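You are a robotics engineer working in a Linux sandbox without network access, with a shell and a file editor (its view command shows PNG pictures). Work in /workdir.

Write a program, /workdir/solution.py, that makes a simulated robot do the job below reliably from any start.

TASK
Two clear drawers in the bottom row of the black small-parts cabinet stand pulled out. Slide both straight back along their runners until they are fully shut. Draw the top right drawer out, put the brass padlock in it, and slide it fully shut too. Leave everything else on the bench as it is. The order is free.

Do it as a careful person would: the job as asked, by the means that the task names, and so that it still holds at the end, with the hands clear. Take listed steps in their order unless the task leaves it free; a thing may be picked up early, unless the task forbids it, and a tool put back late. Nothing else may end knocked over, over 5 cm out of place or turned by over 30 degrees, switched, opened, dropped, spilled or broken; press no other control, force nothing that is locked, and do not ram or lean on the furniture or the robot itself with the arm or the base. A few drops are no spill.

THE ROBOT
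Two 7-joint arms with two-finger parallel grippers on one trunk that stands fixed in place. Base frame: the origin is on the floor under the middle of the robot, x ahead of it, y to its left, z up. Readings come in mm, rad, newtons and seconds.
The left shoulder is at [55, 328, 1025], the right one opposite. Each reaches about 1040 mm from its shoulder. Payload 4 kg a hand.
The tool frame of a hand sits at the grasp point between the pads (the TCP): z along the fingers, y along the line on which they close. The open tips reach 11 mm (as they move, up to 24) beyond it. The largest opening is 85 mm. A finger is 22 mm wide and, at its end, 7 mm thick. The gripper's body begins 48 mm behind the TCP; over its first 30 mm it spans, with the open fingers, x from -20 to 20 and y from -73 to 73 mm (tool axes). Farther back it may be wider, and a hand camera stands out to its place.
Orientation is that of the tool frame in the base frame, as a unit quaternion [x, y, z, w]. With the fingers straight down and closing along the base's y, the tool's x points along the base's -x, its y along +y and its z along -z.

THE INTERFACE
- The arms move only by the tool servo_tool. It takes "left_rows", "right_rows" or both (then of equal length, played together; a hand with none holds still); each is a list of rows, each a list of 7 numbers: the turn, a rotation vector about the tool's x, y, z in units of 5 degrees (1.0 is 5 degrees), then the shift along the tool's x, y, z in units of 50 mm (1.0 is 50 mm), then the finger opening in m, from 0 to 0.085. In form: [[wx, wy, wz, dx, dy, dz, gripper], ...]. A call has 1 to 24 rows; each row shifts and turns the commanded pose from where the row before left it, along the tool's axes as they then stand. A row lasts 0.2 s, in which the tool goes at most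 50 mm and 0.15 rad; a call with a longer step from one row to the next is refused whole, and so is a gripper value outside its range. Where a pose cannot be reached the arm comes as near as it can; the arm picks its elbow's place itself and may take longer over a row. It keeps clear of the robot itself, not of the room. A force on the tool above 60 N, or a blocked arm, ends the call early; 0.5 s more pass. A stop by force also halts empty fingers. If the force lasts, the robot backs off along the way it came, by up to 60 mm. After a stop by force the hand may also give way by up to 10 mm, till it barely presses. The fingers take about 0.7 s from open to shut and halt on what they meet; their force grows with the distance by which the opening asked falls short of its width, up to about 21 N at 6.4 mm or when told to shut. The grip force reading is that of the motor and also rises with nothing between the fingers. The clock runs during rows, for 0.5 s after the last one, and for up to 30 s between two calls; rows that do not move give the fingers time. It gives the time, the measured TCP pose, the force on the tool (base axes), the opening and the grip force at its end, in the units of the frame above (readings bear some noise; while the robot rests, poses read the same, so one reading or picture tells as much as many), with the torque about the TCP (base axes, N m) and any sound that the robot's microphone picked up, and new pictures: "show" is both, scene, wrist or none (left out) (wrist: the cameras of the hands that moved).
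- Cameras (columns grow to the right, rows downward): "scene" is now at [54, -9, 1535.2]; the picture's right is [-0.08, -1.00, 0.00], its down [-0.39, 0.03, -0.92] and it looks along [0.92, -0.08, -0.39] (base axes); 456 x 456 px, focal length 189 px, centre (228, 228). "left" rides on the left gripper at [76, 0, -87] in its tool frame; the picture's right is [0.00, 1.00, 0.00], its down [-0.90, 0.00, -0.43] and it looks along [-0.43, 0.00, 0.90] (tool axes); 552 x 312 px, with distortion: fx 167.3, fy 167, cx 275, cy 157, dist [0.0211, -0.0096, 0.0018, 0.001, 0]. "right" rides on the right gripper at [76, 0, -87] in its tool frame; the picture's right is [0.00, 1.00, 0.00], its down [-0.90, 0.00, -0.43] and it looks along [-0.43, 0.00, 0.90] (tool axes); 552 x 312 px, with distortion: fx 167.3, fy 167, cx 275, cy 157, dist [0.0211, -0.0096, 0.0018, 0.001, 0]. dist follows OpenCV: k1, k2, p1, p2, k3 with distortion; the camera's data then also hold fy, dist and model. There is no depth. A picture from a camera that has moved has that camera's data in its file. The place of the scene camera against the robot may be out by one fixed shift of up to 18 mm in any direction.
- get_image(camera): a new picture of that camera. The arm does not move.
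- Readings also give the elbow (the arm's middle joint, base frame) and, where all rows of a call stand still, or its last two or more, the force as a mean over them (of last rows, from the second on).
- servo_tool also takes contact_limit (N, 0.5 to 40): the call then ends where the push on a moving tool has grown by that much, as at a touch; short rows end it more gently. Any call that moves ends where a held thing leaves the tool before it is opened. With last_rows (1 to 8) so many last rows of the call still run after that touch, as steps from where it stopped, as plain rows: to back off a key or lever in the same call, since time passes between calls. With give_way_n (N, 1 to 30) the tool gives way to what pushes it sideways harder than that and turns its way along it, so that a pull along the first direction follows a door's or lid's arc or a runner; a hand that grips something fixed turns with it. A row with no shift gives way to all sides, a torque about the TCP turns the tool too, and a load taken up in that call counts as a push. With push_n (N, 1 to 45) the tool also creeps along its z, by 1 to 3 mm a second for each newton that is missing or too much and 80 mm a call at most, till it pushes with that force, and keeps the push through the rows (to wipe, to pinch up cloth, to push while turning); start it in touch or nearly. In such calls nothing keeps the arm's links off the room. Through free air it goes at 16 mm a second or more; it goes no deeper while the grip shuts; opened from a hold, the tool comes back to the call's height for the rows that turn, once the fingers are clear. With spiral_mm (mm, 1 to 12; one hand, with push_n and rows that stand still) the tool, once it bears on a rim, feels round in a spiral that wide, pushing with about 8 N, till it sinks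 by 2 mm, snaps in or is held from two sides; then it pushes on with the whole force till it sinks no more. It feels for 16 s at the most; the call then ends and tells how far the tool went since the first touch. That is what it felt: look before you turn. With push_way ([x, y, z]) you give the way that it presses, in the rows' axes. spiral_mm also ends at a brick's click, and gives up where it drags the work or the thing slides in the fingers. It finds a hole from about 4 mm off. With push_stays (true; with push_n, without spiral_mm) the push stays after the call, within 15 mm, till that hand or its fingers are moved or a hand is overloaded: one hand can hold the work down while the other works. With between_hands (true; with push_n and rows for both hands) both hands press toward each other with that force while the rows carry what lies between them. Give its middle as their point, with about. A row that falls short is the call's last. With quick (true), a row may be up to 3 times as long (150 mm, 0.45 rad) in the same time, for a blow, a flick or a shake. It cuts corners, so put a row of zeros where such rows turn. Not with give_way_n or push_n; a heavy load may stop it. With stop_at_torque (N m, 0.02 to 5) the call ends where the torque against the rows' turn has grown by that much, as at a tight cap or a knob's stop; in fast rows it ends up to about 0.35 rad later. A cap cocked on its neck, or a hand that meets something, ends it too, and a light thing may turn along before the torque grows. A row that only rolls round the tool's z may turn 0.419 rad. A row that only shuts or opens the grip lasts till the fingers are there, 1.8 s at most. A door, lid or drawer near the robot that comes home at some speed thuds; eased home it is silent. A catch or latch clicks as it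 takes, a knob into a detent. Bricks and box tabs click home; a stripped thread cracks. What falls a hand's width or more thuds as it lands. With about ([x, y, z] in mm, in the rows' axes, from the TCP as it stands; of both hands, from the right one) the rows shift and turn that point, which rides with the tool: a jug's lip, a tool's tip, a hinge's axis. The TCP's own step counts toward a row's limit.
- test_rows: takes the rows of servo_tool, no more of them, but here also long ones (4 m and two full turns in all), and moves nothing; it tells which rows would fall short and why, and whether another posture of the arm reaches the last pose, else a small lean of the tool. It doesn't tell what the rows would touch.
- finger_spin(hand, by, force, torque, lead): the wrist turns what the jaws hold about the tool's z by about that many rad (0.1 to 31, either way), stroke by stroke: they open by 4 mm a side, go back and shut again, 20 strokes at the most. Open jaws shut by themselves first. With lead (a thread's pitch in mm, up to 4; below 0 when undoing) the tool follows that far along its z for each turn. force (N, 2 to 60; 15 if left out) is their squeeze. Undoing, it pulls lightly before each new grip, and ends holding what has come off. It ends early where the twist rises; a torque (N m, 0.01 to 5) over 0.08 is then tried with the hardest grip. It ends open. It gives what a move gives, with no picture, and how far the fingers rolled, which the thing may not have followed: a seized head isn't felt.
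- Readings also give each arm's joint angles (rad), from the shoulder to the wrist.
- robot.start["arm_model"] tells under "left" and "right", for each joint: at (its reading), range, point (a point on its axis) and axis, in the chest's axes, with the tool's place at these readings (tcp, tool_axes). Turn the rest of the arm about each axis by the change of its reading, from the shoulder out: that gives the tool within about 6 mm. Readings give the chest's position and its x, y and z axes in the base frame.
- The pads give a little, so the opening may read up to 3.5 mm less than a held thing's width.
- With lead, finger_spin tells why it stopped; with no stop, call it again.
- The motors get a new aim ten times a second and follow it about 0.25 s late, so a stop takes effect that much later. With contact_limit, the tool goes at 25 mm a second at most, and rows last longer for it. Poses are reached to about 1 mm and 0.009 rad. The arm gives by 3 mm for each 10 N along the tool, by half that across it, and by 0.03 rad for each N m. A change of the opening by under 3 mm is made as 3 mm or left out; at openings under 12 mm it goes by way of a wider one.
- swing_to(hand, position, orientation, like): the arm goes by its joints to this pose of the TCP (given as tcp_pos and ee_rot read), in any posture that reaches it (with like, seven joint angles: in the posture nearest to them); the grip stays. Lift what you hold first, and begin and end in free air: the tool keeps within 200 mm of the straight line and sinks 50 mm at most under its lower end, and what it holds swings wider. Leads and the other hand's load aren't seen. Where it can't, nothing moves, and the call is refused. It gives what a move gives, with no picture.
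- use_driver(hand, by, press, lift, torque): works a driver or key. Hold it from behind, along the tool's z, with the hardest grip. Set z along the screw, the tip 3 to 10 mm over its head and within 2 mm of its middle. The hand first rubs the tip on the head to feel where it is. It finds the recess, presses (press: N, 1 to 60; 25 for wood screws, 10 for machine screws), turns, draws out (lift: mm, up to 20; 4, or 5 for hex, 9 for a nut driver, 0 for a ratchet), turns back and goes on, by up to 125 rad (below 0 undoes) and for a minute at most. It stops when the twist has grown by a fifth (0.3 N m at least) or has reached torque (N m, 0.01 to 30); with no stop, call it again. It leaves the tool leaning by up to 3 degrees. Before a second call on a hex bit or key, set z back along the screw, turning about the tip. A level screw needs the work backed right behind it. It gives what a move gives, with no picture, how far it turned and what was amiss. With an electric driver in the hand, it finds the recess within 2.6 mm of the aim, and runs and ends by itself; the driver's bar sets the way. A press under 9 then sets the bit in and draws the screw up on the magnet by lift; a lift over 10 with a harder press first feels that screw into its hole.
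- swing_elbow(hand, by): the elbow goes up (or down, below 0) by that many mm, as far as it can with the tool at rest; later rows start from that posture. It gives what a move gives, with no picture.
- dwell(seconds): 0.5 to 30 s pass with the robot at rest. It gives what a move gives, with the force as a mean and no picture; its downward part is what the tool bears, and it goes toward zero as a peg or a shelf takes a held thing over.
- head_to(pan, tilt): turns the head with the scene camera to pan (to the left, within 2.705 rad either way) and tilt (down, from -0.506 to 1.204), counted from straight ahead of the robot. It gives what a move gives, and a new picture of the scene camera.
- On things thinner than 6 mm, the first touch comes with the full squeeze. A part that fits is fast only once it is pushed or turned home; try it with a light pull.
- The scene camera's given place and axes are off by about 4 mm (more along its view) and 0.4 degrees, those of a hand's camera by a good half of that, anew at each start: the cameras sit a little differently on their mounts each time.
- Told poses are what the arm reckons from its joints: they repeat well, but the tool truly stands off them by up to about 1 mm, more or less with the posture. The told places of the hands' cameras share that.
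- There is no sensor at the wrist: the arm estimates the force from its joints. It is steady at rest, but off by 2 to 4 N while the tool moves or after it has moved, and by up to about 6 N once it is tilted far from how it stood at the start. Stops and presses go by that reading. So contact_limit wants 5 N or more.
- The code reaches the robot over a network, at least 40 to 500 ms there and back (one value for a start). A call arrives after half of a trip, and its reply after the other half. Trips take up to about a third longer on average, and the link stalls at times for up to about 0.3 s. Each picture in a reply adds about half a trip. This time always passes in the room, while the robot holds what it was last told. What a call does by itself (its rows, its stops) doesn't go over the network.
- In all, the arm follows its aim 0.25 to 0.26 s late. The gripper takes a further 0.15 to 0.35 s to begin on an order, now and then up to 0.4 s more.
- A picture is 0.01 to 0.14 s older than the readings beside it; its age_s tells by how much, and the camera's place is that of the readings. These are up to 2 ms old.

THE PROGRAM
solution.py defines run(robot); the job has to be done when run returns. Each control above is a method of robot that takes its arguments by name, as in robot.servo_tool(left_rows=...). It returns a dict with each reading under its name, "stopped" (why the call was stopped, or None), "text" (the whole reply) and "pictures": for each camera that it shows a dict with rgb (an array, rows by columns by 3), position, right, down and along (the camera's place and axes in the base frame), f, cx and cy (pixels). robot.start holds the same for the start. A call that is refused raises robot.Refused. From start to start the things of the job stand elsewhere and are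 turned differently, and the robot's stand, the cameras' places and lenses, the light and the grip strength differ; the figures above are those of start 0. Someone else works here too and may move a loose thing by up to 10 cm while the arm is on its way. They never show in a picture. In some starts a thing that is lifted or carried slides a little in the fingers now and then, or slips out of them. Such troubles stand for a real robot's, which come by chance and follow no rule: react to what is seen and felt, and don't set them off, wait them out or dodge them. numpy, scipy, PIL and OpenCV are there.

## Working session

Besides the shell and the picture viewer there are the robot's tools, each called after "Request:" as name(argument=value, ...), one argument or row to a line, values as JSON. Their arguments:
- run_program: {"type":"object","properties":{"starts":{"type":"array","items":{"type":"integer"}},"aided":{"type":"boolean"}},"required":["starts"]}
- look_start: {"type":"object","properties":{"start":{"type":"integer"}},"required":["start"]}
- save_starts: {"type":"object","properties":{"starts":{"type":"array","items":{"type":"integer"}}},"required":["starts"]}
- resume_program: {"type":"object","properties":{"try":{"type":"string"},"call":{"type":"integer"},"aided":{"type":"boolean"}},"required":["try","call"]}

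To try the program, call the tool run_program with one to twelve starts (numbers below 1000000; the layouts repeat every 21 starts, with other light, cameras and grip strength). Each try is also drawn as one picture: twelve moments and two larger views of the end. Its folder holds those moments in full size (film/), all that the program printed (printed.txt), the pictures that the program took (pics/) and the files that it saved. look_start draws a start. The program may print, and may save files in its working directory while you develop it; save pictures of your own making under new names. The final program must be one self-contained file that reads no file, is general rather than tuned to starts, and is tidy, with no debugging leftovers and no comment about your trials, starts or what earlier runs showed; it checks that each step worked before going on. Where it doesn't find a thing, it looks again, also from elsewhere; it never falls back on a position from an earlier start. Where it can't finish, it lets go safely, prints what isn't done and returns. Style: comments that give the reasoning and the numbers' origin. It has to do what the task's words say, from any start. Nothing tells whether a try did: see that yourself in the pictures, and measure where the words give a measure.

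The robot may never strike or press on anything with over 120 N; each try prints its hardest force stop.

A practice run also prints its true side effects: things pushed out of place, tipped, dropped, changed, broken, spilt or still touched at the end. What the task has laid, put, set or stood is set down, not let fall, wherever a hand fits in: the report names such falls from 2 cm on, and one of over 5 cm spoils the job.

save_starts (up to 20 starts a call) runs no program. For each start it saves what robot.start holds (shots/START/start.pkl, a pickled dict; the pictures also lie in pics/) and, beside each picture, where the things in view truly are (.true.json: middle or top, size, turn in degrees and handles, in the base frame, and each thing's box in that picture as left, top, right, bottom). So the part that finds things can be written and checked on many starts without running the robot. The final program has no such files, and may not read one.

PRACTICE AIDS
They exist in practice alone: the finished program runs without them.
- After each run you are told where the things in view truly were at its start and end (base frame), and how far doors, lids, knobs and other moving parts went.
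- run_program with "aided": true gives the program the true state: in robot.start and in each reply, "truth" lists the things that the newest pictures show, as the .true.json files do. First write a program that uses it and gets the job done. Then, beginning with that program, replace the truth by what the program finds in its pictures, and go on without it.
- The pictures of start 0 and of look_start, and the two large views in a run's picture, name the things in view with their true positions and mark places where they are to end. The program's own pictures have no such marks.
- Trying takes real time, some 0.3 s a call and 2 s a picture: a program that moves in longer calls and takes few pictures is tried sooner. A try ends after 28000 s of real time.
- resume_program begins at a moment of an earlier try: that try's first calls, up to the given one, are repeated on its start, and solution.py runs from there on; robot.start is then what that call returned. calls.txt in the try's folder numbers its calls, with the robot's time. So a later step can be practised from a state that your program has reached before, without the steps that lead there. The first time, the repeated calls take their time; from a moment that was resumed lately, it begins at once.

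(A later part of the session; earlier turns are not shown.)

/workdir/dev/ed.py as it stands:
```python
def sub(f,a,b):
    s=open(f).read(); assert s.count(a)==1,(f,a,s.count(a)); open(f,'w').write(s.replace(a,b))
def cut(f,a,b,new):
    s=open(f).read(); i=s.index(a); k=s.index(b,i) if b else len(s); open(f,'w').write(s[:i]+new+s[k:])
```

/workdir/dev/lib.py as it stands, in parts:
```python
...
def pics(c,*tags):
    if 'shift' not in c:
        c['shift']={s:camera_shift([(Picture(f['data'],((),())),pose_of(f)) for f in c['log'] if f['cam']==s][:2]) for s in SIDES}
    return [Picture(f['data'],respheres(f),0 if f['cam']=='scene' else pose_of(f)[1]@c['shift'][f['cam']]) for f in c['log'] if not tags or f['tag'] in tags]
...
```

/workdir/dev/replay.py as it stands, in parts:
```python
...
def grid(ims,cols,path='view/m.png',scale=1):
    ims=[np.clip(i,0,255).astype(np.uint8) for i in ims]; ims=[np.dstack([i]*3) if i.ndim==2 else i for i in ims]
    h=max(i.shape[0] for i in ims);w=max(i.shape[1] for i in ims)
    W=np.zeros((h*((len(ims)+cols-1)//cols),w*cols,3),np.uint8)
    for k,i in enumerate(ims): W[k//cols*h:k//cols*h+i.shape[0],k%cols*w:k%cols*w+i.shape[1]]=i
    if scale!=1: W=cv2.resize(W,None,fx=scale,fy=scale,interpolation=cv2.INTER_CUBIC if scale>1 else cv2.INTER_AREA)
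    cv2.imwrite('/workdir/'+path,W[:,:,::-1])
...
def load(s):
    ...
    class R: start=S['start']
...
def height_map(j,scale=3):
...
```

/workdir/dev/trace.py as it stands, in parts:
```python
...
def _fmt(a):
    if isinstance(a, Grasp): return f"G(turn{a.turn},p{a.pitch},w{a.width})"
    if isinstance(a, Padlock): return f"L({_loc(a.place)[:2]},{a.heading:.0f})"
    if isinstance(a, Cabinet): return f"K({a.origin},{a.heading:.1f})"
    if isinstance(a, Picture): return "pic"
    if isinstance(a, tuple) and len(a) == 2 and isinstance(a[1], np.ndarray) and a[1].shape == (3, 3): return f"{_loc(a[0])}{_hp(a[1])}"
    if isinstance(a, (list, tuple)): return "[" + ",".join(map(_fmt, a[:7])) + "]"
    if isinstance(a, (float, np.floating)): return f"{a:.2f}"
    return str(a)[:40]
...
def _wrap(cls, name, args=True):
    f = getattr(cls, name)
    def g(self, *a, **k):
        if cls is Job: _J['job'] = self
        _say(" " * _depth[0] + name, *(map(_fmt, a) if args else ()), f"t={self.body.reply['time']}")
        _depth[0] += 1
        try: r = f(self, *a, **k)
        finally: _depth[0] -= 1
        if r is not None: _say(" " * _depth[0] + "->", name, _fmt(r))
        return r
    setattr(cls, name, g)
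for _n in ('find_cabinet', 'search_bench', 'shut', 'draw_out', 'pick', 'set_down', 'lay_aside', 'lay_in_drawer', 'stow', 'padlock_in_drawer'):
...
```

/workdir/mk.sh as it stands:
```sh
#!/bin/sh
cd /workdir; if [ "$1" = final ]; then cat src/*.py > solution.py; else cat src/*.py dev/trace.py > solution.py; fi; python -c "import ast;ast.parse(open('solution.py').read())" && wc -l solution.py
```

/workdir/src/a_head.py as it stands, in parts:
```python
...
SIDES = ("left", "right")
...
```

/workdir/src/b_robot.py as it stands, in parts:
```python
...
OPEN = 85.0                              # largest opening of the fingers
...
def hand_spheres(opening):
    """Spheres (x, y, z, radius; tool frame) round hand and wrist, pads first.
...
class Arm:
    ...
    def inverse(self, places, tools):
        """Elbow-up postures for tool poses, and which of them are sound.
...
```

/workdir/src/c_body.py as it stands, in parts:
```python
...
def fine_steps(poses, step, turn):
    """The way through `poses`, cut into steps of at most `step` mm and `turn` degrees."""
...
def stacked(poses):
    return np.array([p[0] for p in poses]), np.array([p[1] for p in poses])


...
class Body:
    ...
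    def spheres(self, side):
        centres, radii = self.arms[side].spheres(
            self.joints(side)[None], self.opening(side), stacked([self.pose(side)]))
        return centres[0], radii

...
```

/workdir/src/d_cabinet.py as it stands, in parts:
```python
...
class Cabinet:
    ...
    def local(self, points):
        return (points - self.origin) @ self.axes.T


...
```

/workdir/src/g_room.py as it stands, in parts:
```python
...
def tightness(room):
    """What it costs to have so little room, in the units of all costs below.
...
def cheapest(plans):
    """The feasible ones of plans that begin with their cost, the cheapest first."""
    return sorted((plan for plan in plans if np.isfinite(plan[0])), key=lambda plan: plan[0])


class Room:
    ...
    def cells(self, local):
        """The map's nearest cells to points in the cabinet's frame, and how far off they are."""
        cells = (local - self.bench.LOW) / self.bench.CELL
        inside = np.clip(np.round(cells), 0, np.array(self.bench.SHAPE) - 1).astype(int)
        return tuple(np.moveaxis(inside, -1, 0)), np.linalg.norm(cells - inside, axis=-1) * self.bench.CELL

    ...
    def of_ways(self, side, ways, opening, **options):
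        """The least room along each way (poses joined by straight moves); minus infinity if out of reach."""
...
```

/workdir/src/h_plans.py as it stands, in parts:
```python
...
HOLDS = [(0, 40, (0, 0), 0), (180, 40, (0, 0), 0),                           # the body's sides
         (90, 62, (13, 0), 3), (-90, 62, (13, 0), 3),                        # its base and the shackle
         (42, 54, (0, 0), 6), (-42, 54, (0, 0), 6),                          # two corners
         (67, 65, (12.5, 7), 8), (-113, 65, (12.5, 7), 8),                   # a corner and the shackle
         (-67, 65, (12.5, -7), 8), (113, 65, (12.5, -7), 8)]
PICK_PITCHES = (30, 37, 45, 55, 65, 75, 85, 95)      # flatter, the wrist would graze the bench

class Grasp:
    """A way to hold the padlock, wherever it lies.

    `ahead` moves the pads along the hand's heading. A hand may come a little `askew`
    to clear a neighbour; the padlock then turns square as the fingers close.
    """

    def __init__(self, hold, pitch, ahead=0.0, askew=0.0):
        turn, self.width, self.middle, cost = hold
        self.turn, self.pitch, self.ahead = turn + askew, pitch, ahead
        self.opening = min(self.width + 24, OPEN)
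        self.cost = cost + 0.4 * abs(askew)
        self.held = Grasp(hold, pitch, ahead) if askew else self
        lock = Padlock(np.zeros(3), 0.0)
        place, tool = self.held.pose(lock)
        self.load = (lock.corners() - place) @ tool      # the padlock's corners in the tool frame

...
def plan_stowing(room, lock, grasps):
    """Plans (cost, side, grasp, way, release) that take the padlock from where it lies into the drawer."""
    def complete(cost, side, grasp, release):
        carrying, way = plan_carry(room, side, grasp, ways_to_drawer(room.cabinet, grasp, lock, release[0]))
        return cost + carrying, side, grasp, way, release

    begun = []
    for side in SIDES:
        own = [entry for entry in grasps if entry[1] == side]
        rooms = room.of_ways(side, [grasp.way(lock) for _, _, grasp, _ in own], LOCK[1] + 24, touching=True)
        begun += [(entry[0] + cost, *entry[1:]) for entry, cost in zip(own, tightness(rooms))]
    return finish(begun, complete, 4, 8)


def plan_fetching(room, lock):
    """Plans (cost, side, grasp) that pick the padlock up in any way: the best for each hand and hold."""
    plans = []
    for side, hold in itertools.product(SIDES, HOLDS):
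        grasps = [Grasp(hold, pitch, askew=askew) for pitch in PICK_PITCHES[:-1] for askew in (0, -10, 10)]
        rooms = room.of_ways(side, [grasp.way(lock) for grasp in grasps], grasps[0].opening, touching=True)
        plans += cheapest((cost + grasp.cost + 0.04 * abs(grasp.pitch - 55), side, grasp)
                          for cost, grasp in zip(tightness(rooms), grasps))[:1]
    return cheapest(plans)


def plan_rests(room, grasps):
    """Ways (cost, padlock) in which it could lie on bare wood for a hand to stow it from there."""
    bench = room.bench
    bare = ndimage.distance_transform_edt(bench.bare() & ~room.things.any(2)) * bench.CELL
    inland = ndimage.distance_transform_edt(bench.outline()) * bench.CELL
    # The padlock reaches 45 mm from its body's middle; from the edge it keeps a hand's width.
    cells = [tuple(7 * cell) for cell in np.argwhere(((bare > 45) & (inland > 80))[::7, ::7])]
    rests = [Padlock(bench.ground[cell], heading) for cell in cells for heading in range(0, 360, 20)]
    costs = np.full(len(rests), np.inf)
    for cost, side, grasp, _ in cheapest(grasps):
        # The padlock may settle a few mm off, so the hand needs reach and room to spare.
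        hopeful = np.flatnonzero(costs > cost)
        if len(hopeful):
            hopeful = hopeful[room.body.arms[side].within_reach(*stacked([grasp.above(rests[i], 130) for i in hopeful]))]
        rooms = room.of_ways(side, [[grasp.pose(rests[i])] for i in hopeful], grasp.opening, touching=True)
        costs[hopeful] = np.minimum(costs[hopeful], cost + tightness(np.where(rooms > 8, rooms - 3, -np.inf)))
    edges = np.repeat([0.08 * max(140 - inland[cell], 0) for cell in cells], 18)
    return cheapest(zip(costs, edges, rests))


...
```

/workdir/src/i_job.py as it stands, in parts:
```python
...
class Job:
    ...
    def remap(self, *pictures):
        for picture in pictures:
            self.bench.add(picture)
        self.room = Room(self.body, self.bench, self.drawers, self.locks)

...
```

Request:
run_program(
  starts=[73,67,57,61,77,58],
)

```text
start 73: the program ran to its end; ended at 237 s after 62 calls; force stops 0; side effects: none; picture: runs/017_start73/film.png
truly, at the start (base frame, mm): bottom left fixings cabinet drawer middle [971.0, -101.0, 909.0], slid to 100.0 (shut 0.0, open 125.0); bottom second fixings cabinet drawer middle [903.0, -169.0, 909.0], slid to 100.0 (shut 0.0, open 125.0); top right fixings cabinet drawer middle [836.0, -377.0, 1128.0], slid to 0.0 (shut 0.0, open 125.0); padlock middle [944.0, 279.0, 887.0], turned 178.0 degrees; torch middle [529.0, -62.0, 902.0], turned -130.0 degrees
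truly, at the end (base frame, mm): bottom left fixings cabinet drawer middle [1042.0, -171.0, 909.0], slid to -0.0 (shut 0.0, open 125.0); bottom second fixings cabinet drawer middle [973.0, -240.0, 909.0], slid to -0.0 (shut 0.0, open 125.0); top right fixings cabinet drawer middle [748.0, -289.0, 1128.0], slid to 124.7 (shut 0.0, open 125.0); padlock middle [944.0, 279.0, 887.0], turned 178.0 degrees; top right fixings cabinet drawer inside top [749.0, -290.0, 1111.0], turned -135.0 degrees; pencil middle [878.0, 324.0, 884.0], turned -120.0 degrees; seventeen millimetre socket middle [1045.0, 412.0, 902.0], turned 15.0 degrees; thirteen millimetre socket middle [1073.0, 440.0, 902.0], turned -15.0 degrees; eight millimetre socket middle [1102.0, 468.0, 902.0], turned -45.0 degrees; mug middle [864.0, 140.0, 927.0], turned -105.0 degrees
truly, parts that move: bottom left fixings cabinet drawer slides from 0 (shut) to 125 (open) mm: 100 at the start, -0 to 100 on the way, -0 at the end; bottom second fixings cabinet drawer slides from 0 (shut) to 125 (open) mm: 100 at the start, -0 to 100 on the way, -0 at the end; top right fixings cabinet drawer slides from 0 (shut) to 125 (open) mm: 0 at the start, 0 to 124.8 on the way, 124.7 at the end; second third fixings cabinet drawer slides from 0 (shut) to 125 (open) mm: 0 at the start, 0 to 0 on the way, 0 at the end; top third fixings cabinet drawer slides from 0 (shut) to 125 (open) mm: 0 at the start, 0 to 0 on the way, 0 at the end; second right fixings cabinet drawer slides from 0 (shut) to 125 (open) mm: 0 at the start, 0 to 0 on the way, 0 at the end; third third fixings cabinet drawer slides from 0 (shut) to 125 (open) mm: 0 at the start, 0 to 0 on the way, 0 at the end; third right fixings cabinet drawer slides from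 0 (shut) to 125 (open) mm: 0 at the start, 0 to 0 on the way, 0 at the end
EXC IndexError('string index out of range')

start 67: the program ran to its end; ended at 202 s after 56 calls; force stops 0; side effects: none; picture: runs/017_start67/film.png
truly, at the start (base frame, mm): bottom left fixings cabinet drawer middle [830.0, -30.0, 909.0], slid to 100.0 (shut 0.0, open 125.0); bottom second fixings cabinet drawer middle [761.0, -99.0, 909.0], slid to 100.0 (shut 0.0, open 125.0); top right fixings cabinet drawer middle [695.0, -306.0, 1128.0], slid to 0.0 (shut 0.0, open 125.0); top right fixings cabinet drawer inside top [696.0, -308.0, 1111.0], turned -135.0 degrees; second right fixings cabinet drawer middle [695.0, -306.0, 1055.0], slid to 0.0 (shut 0.0, open 125.0); third right fixings cabinet drawer middle [695.0, -306.0, 982.0], slid to 0.0 (shut 0.0, open 125.0); safety goggles middle [559.0, 36.0, 917.0], turned -115.0 degrees; bottom right fixings cabinet drawer middle [695.0, -306.0, 909.0], slid to 0.0 (shut 0.0, open 125.0); top third fixings cabinet drawer middle [763.0, -238.0, 1128.0], slid to 0.0 (shut 0.0, open 125.0); torch middle [388.0, 8.0, 902.0], turned -130.0 degrees; second third fixings cabinet drawer middle [763.0, -238.0, 1055.0], slid to 0.0 (shut 0.0, open 125.0); mug middle [710.0, 225.0, 927.0], turned -105.0 degrees; third third fixings cabinet drawer middle [763.0, -238.0, 982.0], slid to 0.0 (shut 0.0, open 125.0); pencil middle [723.0, 408.0, 884.0], turned -120.0 degrees
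truly, at the end (base frame, mm): bottom left fixings cabinet drawer middle [900.0, -101.0, 909.0], slid to -0.0 (shut 0.0, open 125.0); bottom second fixings cabinet drawer middle [832.0, -169.0, 909.0], slid to -0.0 (shut 0.0, open 125.0); top right fixings cabinet drawer middle [606.0, -218.0, 1128.0], slid to 124.8 (shut 0.0, open 125.0); padlock middle [941.0, 264.0, 887.0], turned -135.0 degrees; top right fixings cabinet drawer inside top [608.0, -219.0, 1111.0], turned -135.0 degrees; pencil middle [723.0, 408.0, 884.0], turned -120.0 degrees; seventeen millimetre socket middle [904.0, 482.0, 902.0], turned 15.0 degrees; thirteen millimetre socket middle [932.0, 511.0, 902.0], turned -15.0 degrees; eight millimetre socket middle [960.0, 539.0, 902.0], turned -45.0 degrees; spring clamp middle [996.0, 410.0, 892.0], turned -145.0 degrees; mug middle [710.0, 225.0, 927.0], turned -105.0 degrees; tape measure middle [871.0, 231.0, 913.0], turned -85.0 degrees; wooden mallet middle [1204.0, 663.0, 910.0], turned -133.0 degrees; right tool box catch middle [1184.0, 524.0, 1000.0], turned to 0.0 degrees (shut 0.0, open 80.0)
truly, parts that move: bottom left fixings cabinet drawer slides from 0 (shut) to 125 (open) mm: 100 at the start, -0 to 100 on the way, -0 at the end; bottom second fixings cabinet drawer slides from 0 (shut) to 125 (open) mm: 100 at the start, -0 to 100 on the way, -0 at the end; top right fixings cabinet drawer slides from 0 (shut) to 125 (open) mm: 0 at the start, 0 to 124.8 on the way, 124.8 at the end; second right fixings cabinet drawer slides from 0 (shut) to 125 (open) mm: 0 at the start, 0 to 0 on the way, 0 at the end; third right fixings cabinet drawer slides from 0 (shut) to 125 (open) mm: 0 at the start, 0 to 0 on the way, 0 at the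 end; bottom right fixings cabinet drawer slides from 0 (shut) to 125 (open) mm: 0 at the start, 0 to 0 on the way, 0 at the end; top third fixings cabinet drawer slides from 0 (shut) to 125 (open) mm: 0 at the start, 0 to 0 on the way, 0 at the end; second third fixings cabinet drawer slides from 0 (shut) to 125 (open) mm: 0 at the start, 0 to 0 on the way, 0 at the end
EXC IndexError('string index out of range')

start 57: the program ran to its end; ended at 183 s after 53 calls; force stops 0; side effects: none; picture: runs/017_start57/film.png
truly, at the start (base frame, mm): bottom left fixings cabinet drawer middle [900.0, -101.0, 909.0], slid to 100.0 (shut 0.0, open 125.0); bottom second fixings cabinet drawer middle [832.0, -169.0, 909.0], slid to 100.0 (shut 0.0, open 125.0); top right fixings cabinet drawer middle [765.0, -377.0, 1128.0], slid to 0.0 (shut 0.0, open 125.0); padlock middle [1025.0, 311.0, 887.0], turned -157.0 degrees; top right fixings cabinet drawer inside top [767.0, -378.0, 1111.0], turned -135.0 degrees; second right fixings cabinet drawer middle [765.0, -377.0, 1055.0], slid to 0.0 (shut 0.0, open 125.0); third right fixings cabinet drawer middle [765.0, -377.0, 982.0], slid to 0.0 (shut 0.0, open 125.0); top third fixings cabinet drawer middle [834.0, -309.0, 1128.0], slid to 0.0 (shut 0.0, open 125.0); second third fixings cabinet drawer middle [834.0, -309.0, 1055.0], slid to 0.0 (shut 0.0, open 125.0); bottom right fixings cabinet drawer middle [765.0, -377.0, 909.0], slid to 0.0 (shut 0.0, open 125.0); torch middle [458.0, -62.0, 902.0], turned -130.0 degrees; third third fixings cabinet drawer middle [834.0, -309.0, 982.0], slid to 0.0 (shut 0.0, open 125.0); folding rule middle [872.0, -278.0, 1197.0], turned -137.0 degrees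; safety goggles middle [629.0, -34.0, 917.0], turned -115.0 degrees; bottom third fixings cabinet drawer middle [834.0, -309.0, 909.0], slid to 0.0 (shut 0.0, open 125.0); top second fixings cabinet drawer middle [903.0, -240.0, 1128.0], slid to 0.0 (shut 0.0, open 125.0)
truly, at the end (base frame, mm): bottom left fixings cabinet drawer middle [971.0, -171.0, 909.0], slid to -0.0 (shut 0.0, open 125.0); bottom second fixings cabinet drawer middle [903.0, -240.0, 909.0], slid to -0.0 (shut 0.0, open 125.0); top right fixings cabinet drawer middle [677.0, -289.0, 1128.0], slid to 124.7 (shut 0.0, open 125.0); padlock middle [1025.0, 311.0, 887.0], turned -157.0 degrees; top right fixings cabinet drawer inside top [678.0, -290.0, 1111.0], turned -135.0 degrees; seventeen millimetre socket middle [974.0, 412.0, 902.0], turned 15.0 degrees; thirteen millimetre socket middle [1003.0, 440.0, 902.0], turned -15.0 degrees; pencil middle [813.0, 250.0, 884.0], turned -120.0 degrees; eight millimetre socket middle [1031.0, 468.0, 902.0], turned -45.0 degrees; spring clamp middle [1086.0, 253.0, 892.0], turned -145.0 degrees; mug middle [799.0, 67.0, 927.0], turned -105.0 degrees
truly, parts that move: bottom left fixings cabinet drawer slides from 0 (shut) to 125 (open) mm: 100 at the start, -0 to 100 on the way, -0 at the end; bottom second fixings cabinet drawer slides from 0 (shut) to 125 (open) mm: 100 at the start, -0 to 100 on the way, -0 at the end; top right fixings cabinet drawer slides from 0 (shut) to 125 (open) mm: 0 at the start, 0 to 124.8 on the way, 124.7 at the end; second right fixings cabinet drawer slides from 0 (shut) to 125 (open) mm: 0 at the start, 0 to 0 on the way, 0 at the end; third right fixings cabinet drawer slides from 0 (shut) to 125 (open) mm: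 0 at the start, 0 to 0 on the way, 0 at the end; top third fixings cabinet drawer slides from 0 (shut) to 125 (open) mm: 0 at the start, 0 to 0 on the way, 0 at the end; second third fixings cabinet drawer slides from 0 (shut) to 125 (open) mm: 0 at the start, 0 to 0 on the way, 0 at the end; bottom right fixings cabinet drawer slides from 0 (shut) to 125 (open) mm: 0 at the start, 0 to 0 on the way, 0 at the end
EXC IndexError('string index out of range')

start 61: the program ran to its end; ended at 208 s after 52 calls; force stops 0; side effects: none; picture: runs/017_start61/film.png
truly, at the start (base frame, mm): bottom left fixings cabinet drawer middle [900.0, -30.0, 909.0], slid to 100.0 (shut 0.0, open 125.0); bottom second fixings cabinet drawer middle [832.0, -99.0, 909.0], slid to 100.0 (shut 0.0, open 125.0); top right fixings cabinet drawer middle [765.0, -306.0, 1128.0], slid to 0.0 (shut 0.0, open 125.0); padlock middle [971.0, 322.0, 887.0], turned 143.0 degrees; second right fixings cabinet drawer middle [765.0, -306.0, 1055.0], slid to 0.0 (shut 0.0, open 125.0); torch middle [458.0, 8.0, 902.0], turned -130.0 degrees; third right fixings cabinet drawer middle [765.0, -306.0, 982.0], slid to 0.0 (shut 0.0, open 125.0); safety goggles middle [629.0, 36.0, 917.0], turned -115.0 degrees
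truly, at the end (base frame, mm): bottom left fixings cabinet drawer middle [971.0, -101.0, 909.0], slid to -0.0 (shut 0.0, open 125.0); bottom second fixings cabinet drawer middle [903.0, -169.0, 909.0], slid to -0.0 (shut 0.0, open 125.0); top right fixings cabinet drawer middle [677.0, -218.0, 1128.0], slid to 124.8 (shut 0.0, open 125.0); padlock middle [971.0, 322.0, 887.0], turned 143.0 degrees; top right fixings cabinet drawer inside top [678.0, -219.0, 1111.0], turned -135.0 degrees; pencil middle [798.0, 404.0, 884.0], turned -120.0 degrees; seventeen millimetre socket middle [974.0, 482.0, 902.0], turned 15.0 degrees; thirteen millimetre socket middle [1003.0, 511.0, 902.0], turned -15.0 degrees; eight millimetre socket middle [1031.0, 539.0, 902.0], turned -45.0 degrees; mug middle [784.0, 220.0, 927.0], turned -105.0 degrees; spring clamp middle [1071.0, 407.0, 892.0], turned -145.0 degrees; tape measure middle [946.0, 228.0, 913.0], turned -85.0 degrees
truly, parts that move: bottom left fixings cabinet drawer slides from 0 (shut) to 125 (open) mm: 100 at the start, -0 to 100 on the way, -0 at the end; bottom second fixings cabinet drawer slides from 0 (shut) to 125 (open) mm: 100 at the start, -0 to 100 on the way, -0 at the end; top right fixings cabinet drawer slides from 0 (shut) to 125 (open) mm: 0 at the start, 0 to 124.8 on the way, 124.8 at the end; second right fixings cabinet drawer slides from 0 (shut) to 125 (open) mm: 0 at the start, 0 to 0 on the way, 0 at the end; third right fixings cabinet drawer slides from 0 (shut) to 125 (open) mm: 0 at the start, 0 to 0 on the way, 0 at the end; second third fixings cabinet drawer slides from 0 (shut) to 125 (open) mm: 0 at the start, 0 to 0 on the way, 0 at the end; top third fixings cabinet drawer slides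 from 0 (shut) to 125 (open) mm: 0 at the start, 0 to 0 on the way, 0 at the end; third third fixings cabinet drawer slides from 0 (shut) to 125 (open) mm: 0 at the start, 0 to 0 on the way, 0 at the end
EXC IndexError('string index out of range')

start 77: the program ran to its end; ended at 213 s after 59 calls; force stops 0; side effects: none; picture: runs/017_start77/film.png
truly, at the start (base frame, mm): bottom left fixings cabinet drawer middle [900.0, -171.0, 909.0], slid to 100.0 (shut 0.0, open 125.0); bottom second fixings cabinet drawer middle [832.0, -240.0, 909.0], slid to 100.0 (shut 0.0, open 125.0); top right fixings cabinet drawer middle [765.0, -448.0, 1128.0], slid to 0.0 (shut 0.0, open 125.0); padlock middle [957.0, 192.0, 887.0], turned 92.0 degrees; top right fixings cabinet drawer inside top [767.0, -449.0, 1111.0], turned -135.0 degrees; torch middle [458.0, -133.0, 902.0], turned -130.0 degrees; safety goggles middle [629.0, -105.0, 917.0], turned -115.0 degrees; second right fixings cabinet drawer middle [765.0, -448.0, 1055.0], slid to 0.0 (shut 0.0, open 125.0); third right fixings cabinet drawer middle [765.0, -448.0, 982.0], slid to 0.0 (shut 0.0, open 125.0)
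truly, at the end (base frame, mm): bottom left fixings cabinet drawer middle [971.0, -242.0, 909.0], slid to -0.0 (shut 0.0, open 125.0); bottom second fixings cabinet drawer middle [903.0, -311.0, 909.0], slid to -0.0 (shut 0.0, open 125.0); top right fixings cabinet drawer middle [677.0, -360.0, 1128.0], slid to 124.8 (shut 0.0, open 125.0); padlock middle [957.0, 192.0, 887.0], turned 92.0 degrees; top right fixings cabinet drawer inside top [678.0, -361.0, 1111.0], turned -135.0 degrees; seventeen millimetre socket middle [974.0, 341.0, 902.0], turned 15.0 degrees; thirteen millimetre socket middle [1003.0, 369.0, 902.0], turned -15.0 degrees; pencil middle [894.0, 260.0, 884.0], turned -120.0 degrees; eight millimetre socket middle [1031.0, 397.0, 902.0], turned -45.0 degrees; mug middle [879.0, 76.0, 927.0], turned -105.0 degrees; spring clamp middle [1167.0, 263.0, 892.0], turned -145.0 degrees
truly, parts that move: bottom left fixings cabinet drawer slides from 0 (shut) to 125 (open) mm: 100 at the start, -0 to 100 on the way, -0 at the end; bottom second fixings cabinet drawer slides from 0 (shut) to 125 (open) mm: 100 at the start, -0 to 100 on the way, -0 at the end; top right fixings cabinet drawer slides from 0 (shut) to 125 (open) mm: 0 at the start, 0 to 124.8 on the way, 124.8 at the end; second right fixings cabinet drawer slides from 0 (shut) to 125 (open) mm: 0 at the start, 0 to 0 on the way, 0 at the end; third right fixings cabinet drawer slides from 0 (shut) to 125 (open) mm: 0 at the start, 0 to 0 on the way, 0 at the end; second third fixings cabinet drawer slides from 0 (shut) to 125 (open) mm: 0 at the start, 0 to 0 on the way, 0 at the end; top third fixings cabinet drawer slides from 0 (shut) to 125 (open) mm: 0 at the start, 0 to 0 on the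 way, 0 at the end; third third fixings cabinet drawer slides from 0 (shut) to 125 (open) mm: 0 at the start, 0 to 0 on the way, 0 at the end
EXC IndexError('string index out of range')

start 58: the program ran to its end; ended at 178 s after 52 calls; force stops 0; side effects: none; picture: runs/017_start58/film.png
truly, at the start (base frame, mm): bottom left fixings cabinet drawer middle [900.0, -171.0, 909.0], slid to 100.0 (shut 0.0, open 125.0); bottom second fixings cabinet drawer middle [832.0, -240.0, 909.0], slid to 100.0 (shut 0.0, open 125.0); top right fixings cabinet drawer middle [765.0, -448.0, 1128.0], slid to 0.0 (shut 0.0, open 125.0); padlock middle [947.0, 199.0, 887.0], turned 102.0 degrees; top right fixings cabinet drawer inside top [767.0, -449.0, 1111.0], turned -135.0 degrees; torch middle [458.0, -133.0, 902.0], turned -130.0 degrees; safety goggles middle [629.0, -105.0, 917.0], turned -115.0 degrees; second right fixings cabinet drawer middle [765.0, -448.0, 1055.0], slid to 0.0 (shut 0.0, open 125.0); third right fixings cabinet drawer middle [765.0, -448.0, 982.0], slid to 0.0 (shut 0.0, open 125.0)
truly, at the end (base frame, mm): bottom left fixings cabinet drawer middle [971.0, -242.0, 909.0], slid to -0.0 (shut 0.0, open 125.0); bottom second fixings cabinet drawer middle [903.0, -311.0, 909.0], slid to -0.0 (shut 0.0, open 125.0); top right fixings cabinet drawer middle [677.0, -360.0, 1128.0], slid to 124.8 (shut 0.0, open 125.0); padlock middle [947.0, 199.0, 887.0], turned 102.0 degrees; top right fixings cabinet drawer inside top [678.0, -361.0, 1111.0], turned -135.0 degrees; second right fixings cabinet drawer middle [765.0, -448.0, 1055.0], slid to 0.0 (shut 0.0, open 125.0); top third fixings cabinet drawer middle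 [834.0, -379.0, 1128.0], slid to 0.0 (shut 0.0, open 125.0); safety goggles middle [629.0, -105.0, 917.0], turned -115.0 degrees; second third fixings cabinet drawer middle [834.0, -379.0, 1055.0], slid to 0.0 (shut 0.0, open 125.0); torch middle [458.0, -133.0, 902.0], turned -130.0 degrees; folding rule middle [872.0, -349.0, 1197.0], turned -137.0 degrees; third right fixings cabinet drawer middle [765.0, -448.0, 982.0], slid to 0.0 (shut 0.0, open 125.0); third third fixings cabinet drawer middle [834.0, -379.0, 982.0], slid to 0.0 (shut 0.0, open 125.0); top second fixings cabinet drawer middle [903.0, -311.0, 1128.0], slid to 0.0 (shut 0.0, open 125.0); second second fixings cabinet drawer middle [903.0, -311.0, 1055.0], slid to 0.0 (shut 0.0, open 125.0); bottom right fixings cabinet drawer middle [765.0, -448.0, 909.0], slid to 0.0 (shut 0.0, open 125.0)
truly, parts that move: bottom left fixings cabinet drawer slides from 0 (shut) to 125 (open) mm: 100 at the start, -0 to 100 on the way, -0 at the end; bottom second fixings cabinet drawer slides from 0 (shut) to 125 (open) mm: 100 at the start, -0 to 100 on the way, -0 at the end; top right fixings cabinet drawer slides from 0 (shut) to 125 (open) mm: 0 at the start, 0 to 124.8 on the way, 124.8 at the end; second right fixings cabinet drawer slides from 0 (shut) to 125 (open) mm: 0 at the start, 0 to 0 on the way, 0 at the end; third right fixings cabinet drawer slides from 0 (shut) to 125 (open) mm: 0 at the start, 0 to 0 on the way, 0 at the end; second third fixings cabinet drawer slides from 0 (shut) to 125 (open) mm: 0 at the start, 0 to 0 on the way, 0 at the end; top third fixings cabinet drawer slides from 0 (shut) to 125 (open) mm: 0 at the start, 0 to 0 on the way, 0 at the end; third third fixings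 cabinet drawer slides from 0 (shut) to 125 (open) mm: 0 at the start, 0 to 0 on the way, 0 at the end
EXC IndexError('string index out of range')
```

```bash
cd /workdir && python dev/brief.py 017
```

```text
017_start57 cab(z879.7,-44.9,0.89) SS see(-529,239,-68:0.78) see(-529,240,-68:0.92) pull !around(44>35) EXC IndexError('string index out of range') [('run', 1504), ('run', 1405), ('attempt', 1397), ('g', 1444), ('stow', 1371), ('_p', 1484), ('<genexpr>', 1484)]
017_start58 cab(z881.,-45.0,0.88) shut[1,0] <c> shut[0,0] ! route l 2 room 29 from [-266.2  883.4  519.2]h70p30 to [-126.4  160.2  108.9]h15p35 ! route l 2 room 29 from [-266.2  883.4  519.2]h70p30 to [-126.4  160.2  108.9]h15p35 <c> see(-451,248,-168:0.80) see(-450,248,-168:0.93) pull EXC IndexError('string index out of range') [('run', 1504), ('run', 1405), ('attempt', 1397), ('g', 1444), ('stow', 1371), ('_p', 1484), ('<genexpr>', 1484)]
017_start61 cab(z879.7,-44.8,0.87) SS see(-454,221,-128:0.69) see(-455,221,-128:0.91) pull !around(31>21) EXC IndexError('string index out of range') [('run', 1504), ('run', 1405), ('attempt', 1397), ('g', 1444), ('stow', 1371), ('_p', 1484), ('<genexpr>', 1484)]
017_start67 cab(z882.1,-44.9,0.88) SS see(-429,165,-49:0.60) see(-429,165,-47:0.92) pull !around(57>54) EXC IndexError('string index out of range') [('run', 1504), ('run', 1405), ('attempt', 1397), ('g', 1444), ('stow', 1371), ('_p', 1484), ('<genexpr>', 1484)]
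017_start73 cab(z881.6,-44.9,0.88) SS see(-404,324,-95:0.73) see(-402,326,-90:0.80) pull !around(8>7) EXC IndexError('string index out of range') [('run', 1504), ('run', 1405), ('attempt', 1397), ('g', 1444), ('stow', 1371), ('_p', 1484), ('<genexpr>', 1484)]
017_start77 cab(z879.9,-44.8,0.87) SS see(-453,232,-178:0.75) see(-453,232,-178:0.86) pull !around(42>32) EXC IndexError('string index out of range') [('run', 1504), ('run', 1405), ('attempt', 1397), ('g', 1444), ('stow', 1371), ('_p', 1484), ('<genexpr>', 1484)]
```

```bash
cd /workdir && python - <<'EOF'
exec(open('dev/ed.py').read())
sub('dev/trace.py',"    setattr(cls, name, g)","    g.__name__ = name; setattr(cls, name, g)")
EOF
cat > dev/r4.py <<'EOF'
exec(open('dev/replay.py').read())
ims=[]
for s in sys.argv[1:]:
    j=load(s); K=j.bench.cabinet; L=j.locks[0]; j.locks=[L]; j.remap(); R=j.room
    F=plan_fetching(R,L); im=height_map(j,6)
    for n,(c,side,g) in enumerate(F[:3]):
        way=fine_steps(g.way(L),25,10); pose=stacked(way); q,_=j.body.arms[side].inverse(*pose)
        cen,rad=j.body.arms[side].spheres(q,g.opening,pose); loc=K.local(cen); cells,b=R.cells(loc); d=np.hypot(R.distance[cells],b)-rad
        i,k=np.unravel_index(np.argmin(d),d.shape)
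        print(s,round(float(c)),side,g.turn,g.pitch,'room',round(d.min()),'step',i,'sphere',k,hand_spheres(g.opening)[k] if k<len(hand_spheres(85)) else 'arm','at',loc[i,k])
        if n==0:
            for p,r in zip(loc[-1],rad):
                if p[2]-r<110: cv2.circle(im,tuple(((p-j.bench.LOW)[:2]/5*6+3).astype(int).tolist()),int(r/5*6),(0,0,0),1)
    c=((K.local(L.place)-j.bench.LOW)[:2]/5*6).astype(int); ims.append(im[c[1]-140:c[1]+260,c[0]-170:c[0]+230])
    ims.append(cv2.resize([p for p in j.pics()][-3].rgb[0:240,156:396],(400,400)))
grid(ims[::2]+ims[1::2],len(ims)//2,scale=0.9)
EOF
python dev/r4.py 57 61 67 77
```

```text
57 35 left 57 37 room 2 step 4 sphere 3 [ 5.5 46.   5.   6. ] at [-493.5  197.8   22.9]
57 39 left 52 37 room -1 step 4 sphere 20 [ -8.  -60.1 -55.9  12. ] at [-554.9  317.7   50.3]
57 64 left 80 30 room -9 step 4 sphere 17 [ -8.   63.5 -36.   12. ] at [-454.7  197.3   31.9]
61 21 left 103 37 room 9 step 4 sphere 0 [ -5.5 -46.    5.    6. ] at [-484.1  246.    14.1]
61 27 left 100 37 room 3 step 4 sphere 18 [  8.  -63.5 -36.   12. ] at [-495.  266.   50.]
67 54 left 42 55 room -7 step 4 sphere 21 [ -8.   60.1 -55.9  12. ] at [-355.   159.2   66.2]
67 57 left 0 37 room -9 step 4 sphere 17 [ -8.  53. -29.  12.] at [-377.1  203.    35.5]
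77 32 left 170 30 room 0 step 4 sphere 27 [  8.   58.8 -75.6  12. ] at [-363.3  253.3   67.6]
```

View /workdir/view/m.png

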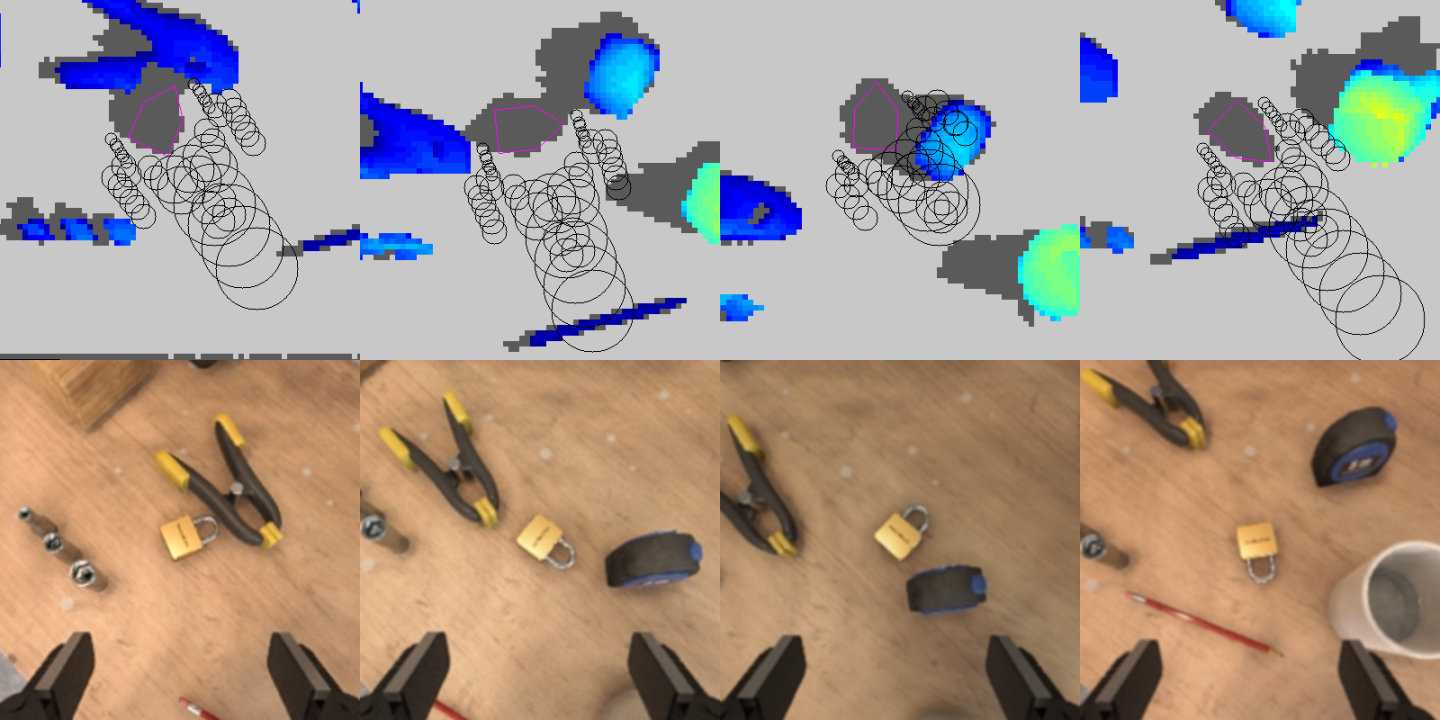

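```bash
cd /workdir && python - <<'EOF'
exec(open('dev/ed.py').read())
f='src/h_plans.py'
sub(f,'''    `ahead` moves the pads along the hand's heading. A hand may come a little `askew`
    to clear a neighbour; the padlock then turns square as the fingers close.
    """

    def __init__(self, hold, pitch, ahead=0.0, askew=0.0):''','''    `ahead` moves the pads along the hand's heading. To clear a neighbour, the fingers may
    come with less `play`, or a little `askew`: the padlock then turns square as they close.
    """

    def __init__(self, hold, pitch, ahead=0.0, askew=0.0, play=PLAY[0]):''')
sub(f,'''        self.opening = min(self.width + 24, OPEN)
        self.cost = cost + 0.4 * abs(askew)
''','''        self.opening = min(self.width + play + 0.5 * abs(askew), OPEN)      # askew, it is that much wider
        self.cost = cost + 0.4 * abs(askew) + 0.2 * (PLAY[0] - play) + 0.04 * abs(pitch - 55)
''')
sub(f,'''PICK_PITCHES =''','''PLAY = (22, 11)                                      # between open fingers and a padlock known to 2 mm
PICK_PITCHES =''')
cut(f,'''    for side, hold in itertools.product(SIDES, HOLDS):
        grasps = [Grasp(hold, pitch, askew''','def plan_rests','''    for side, hold in itertools.product(SIDES, HOLDS):
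        options = []
        for askew, play in itertools.product((0, -10, 10), PLAY):
            grasps = [Grasp(hold, pitch, 0.0, askew, play) for pitch in PICK_PITCHES[:-1]]
            rooms = room.of_ways(side, [grasp.way(lock) for grasp in grasps], grasps[0].opening, touching=True)
            options += [(cost + grasp.cost, side, grasp) for cost, grasp in zip(tightness(rooms), grasps)]
        plans += cheapest(options)[:1]
    return cheapest(plans)


''')
sub(f,"LOCK[1] + 24, touching=True)","LOCK[1] + PLAY[0], touching=True)")
sub('dev/trace.py','f"G(turn{a.turn},p{a.pitch},w{a.width})"','f"G(turn{a.turn:.0f},p{a.pitch},o{a.opening:.0f})"')
EOF
time python dev/r4.py 57 61 67 77 | cut -c1-40; ./mk.sh
```

```text
57 32 left 52 37 room 3 step 4 sphere 20
57 35 left 57 37 room 2 step 4 sphere 3 
57 64 left 80 30 room -9 step 4 sphere 1
61 20 left 113 30 room 9 step 4 sphere 1
61 27 left 100 37 room 3 step 4 sphere 1
67 48 left 0 37 room -7 step 4 sphere 15
67 54 left 42 55 room -7 step 4 sphere 2
77 34 left 170 30 room 0 step 4 sphere 4
1514 solution.py
real	0m15.574s
user	0m12.521s
sys	0m3.233s
```

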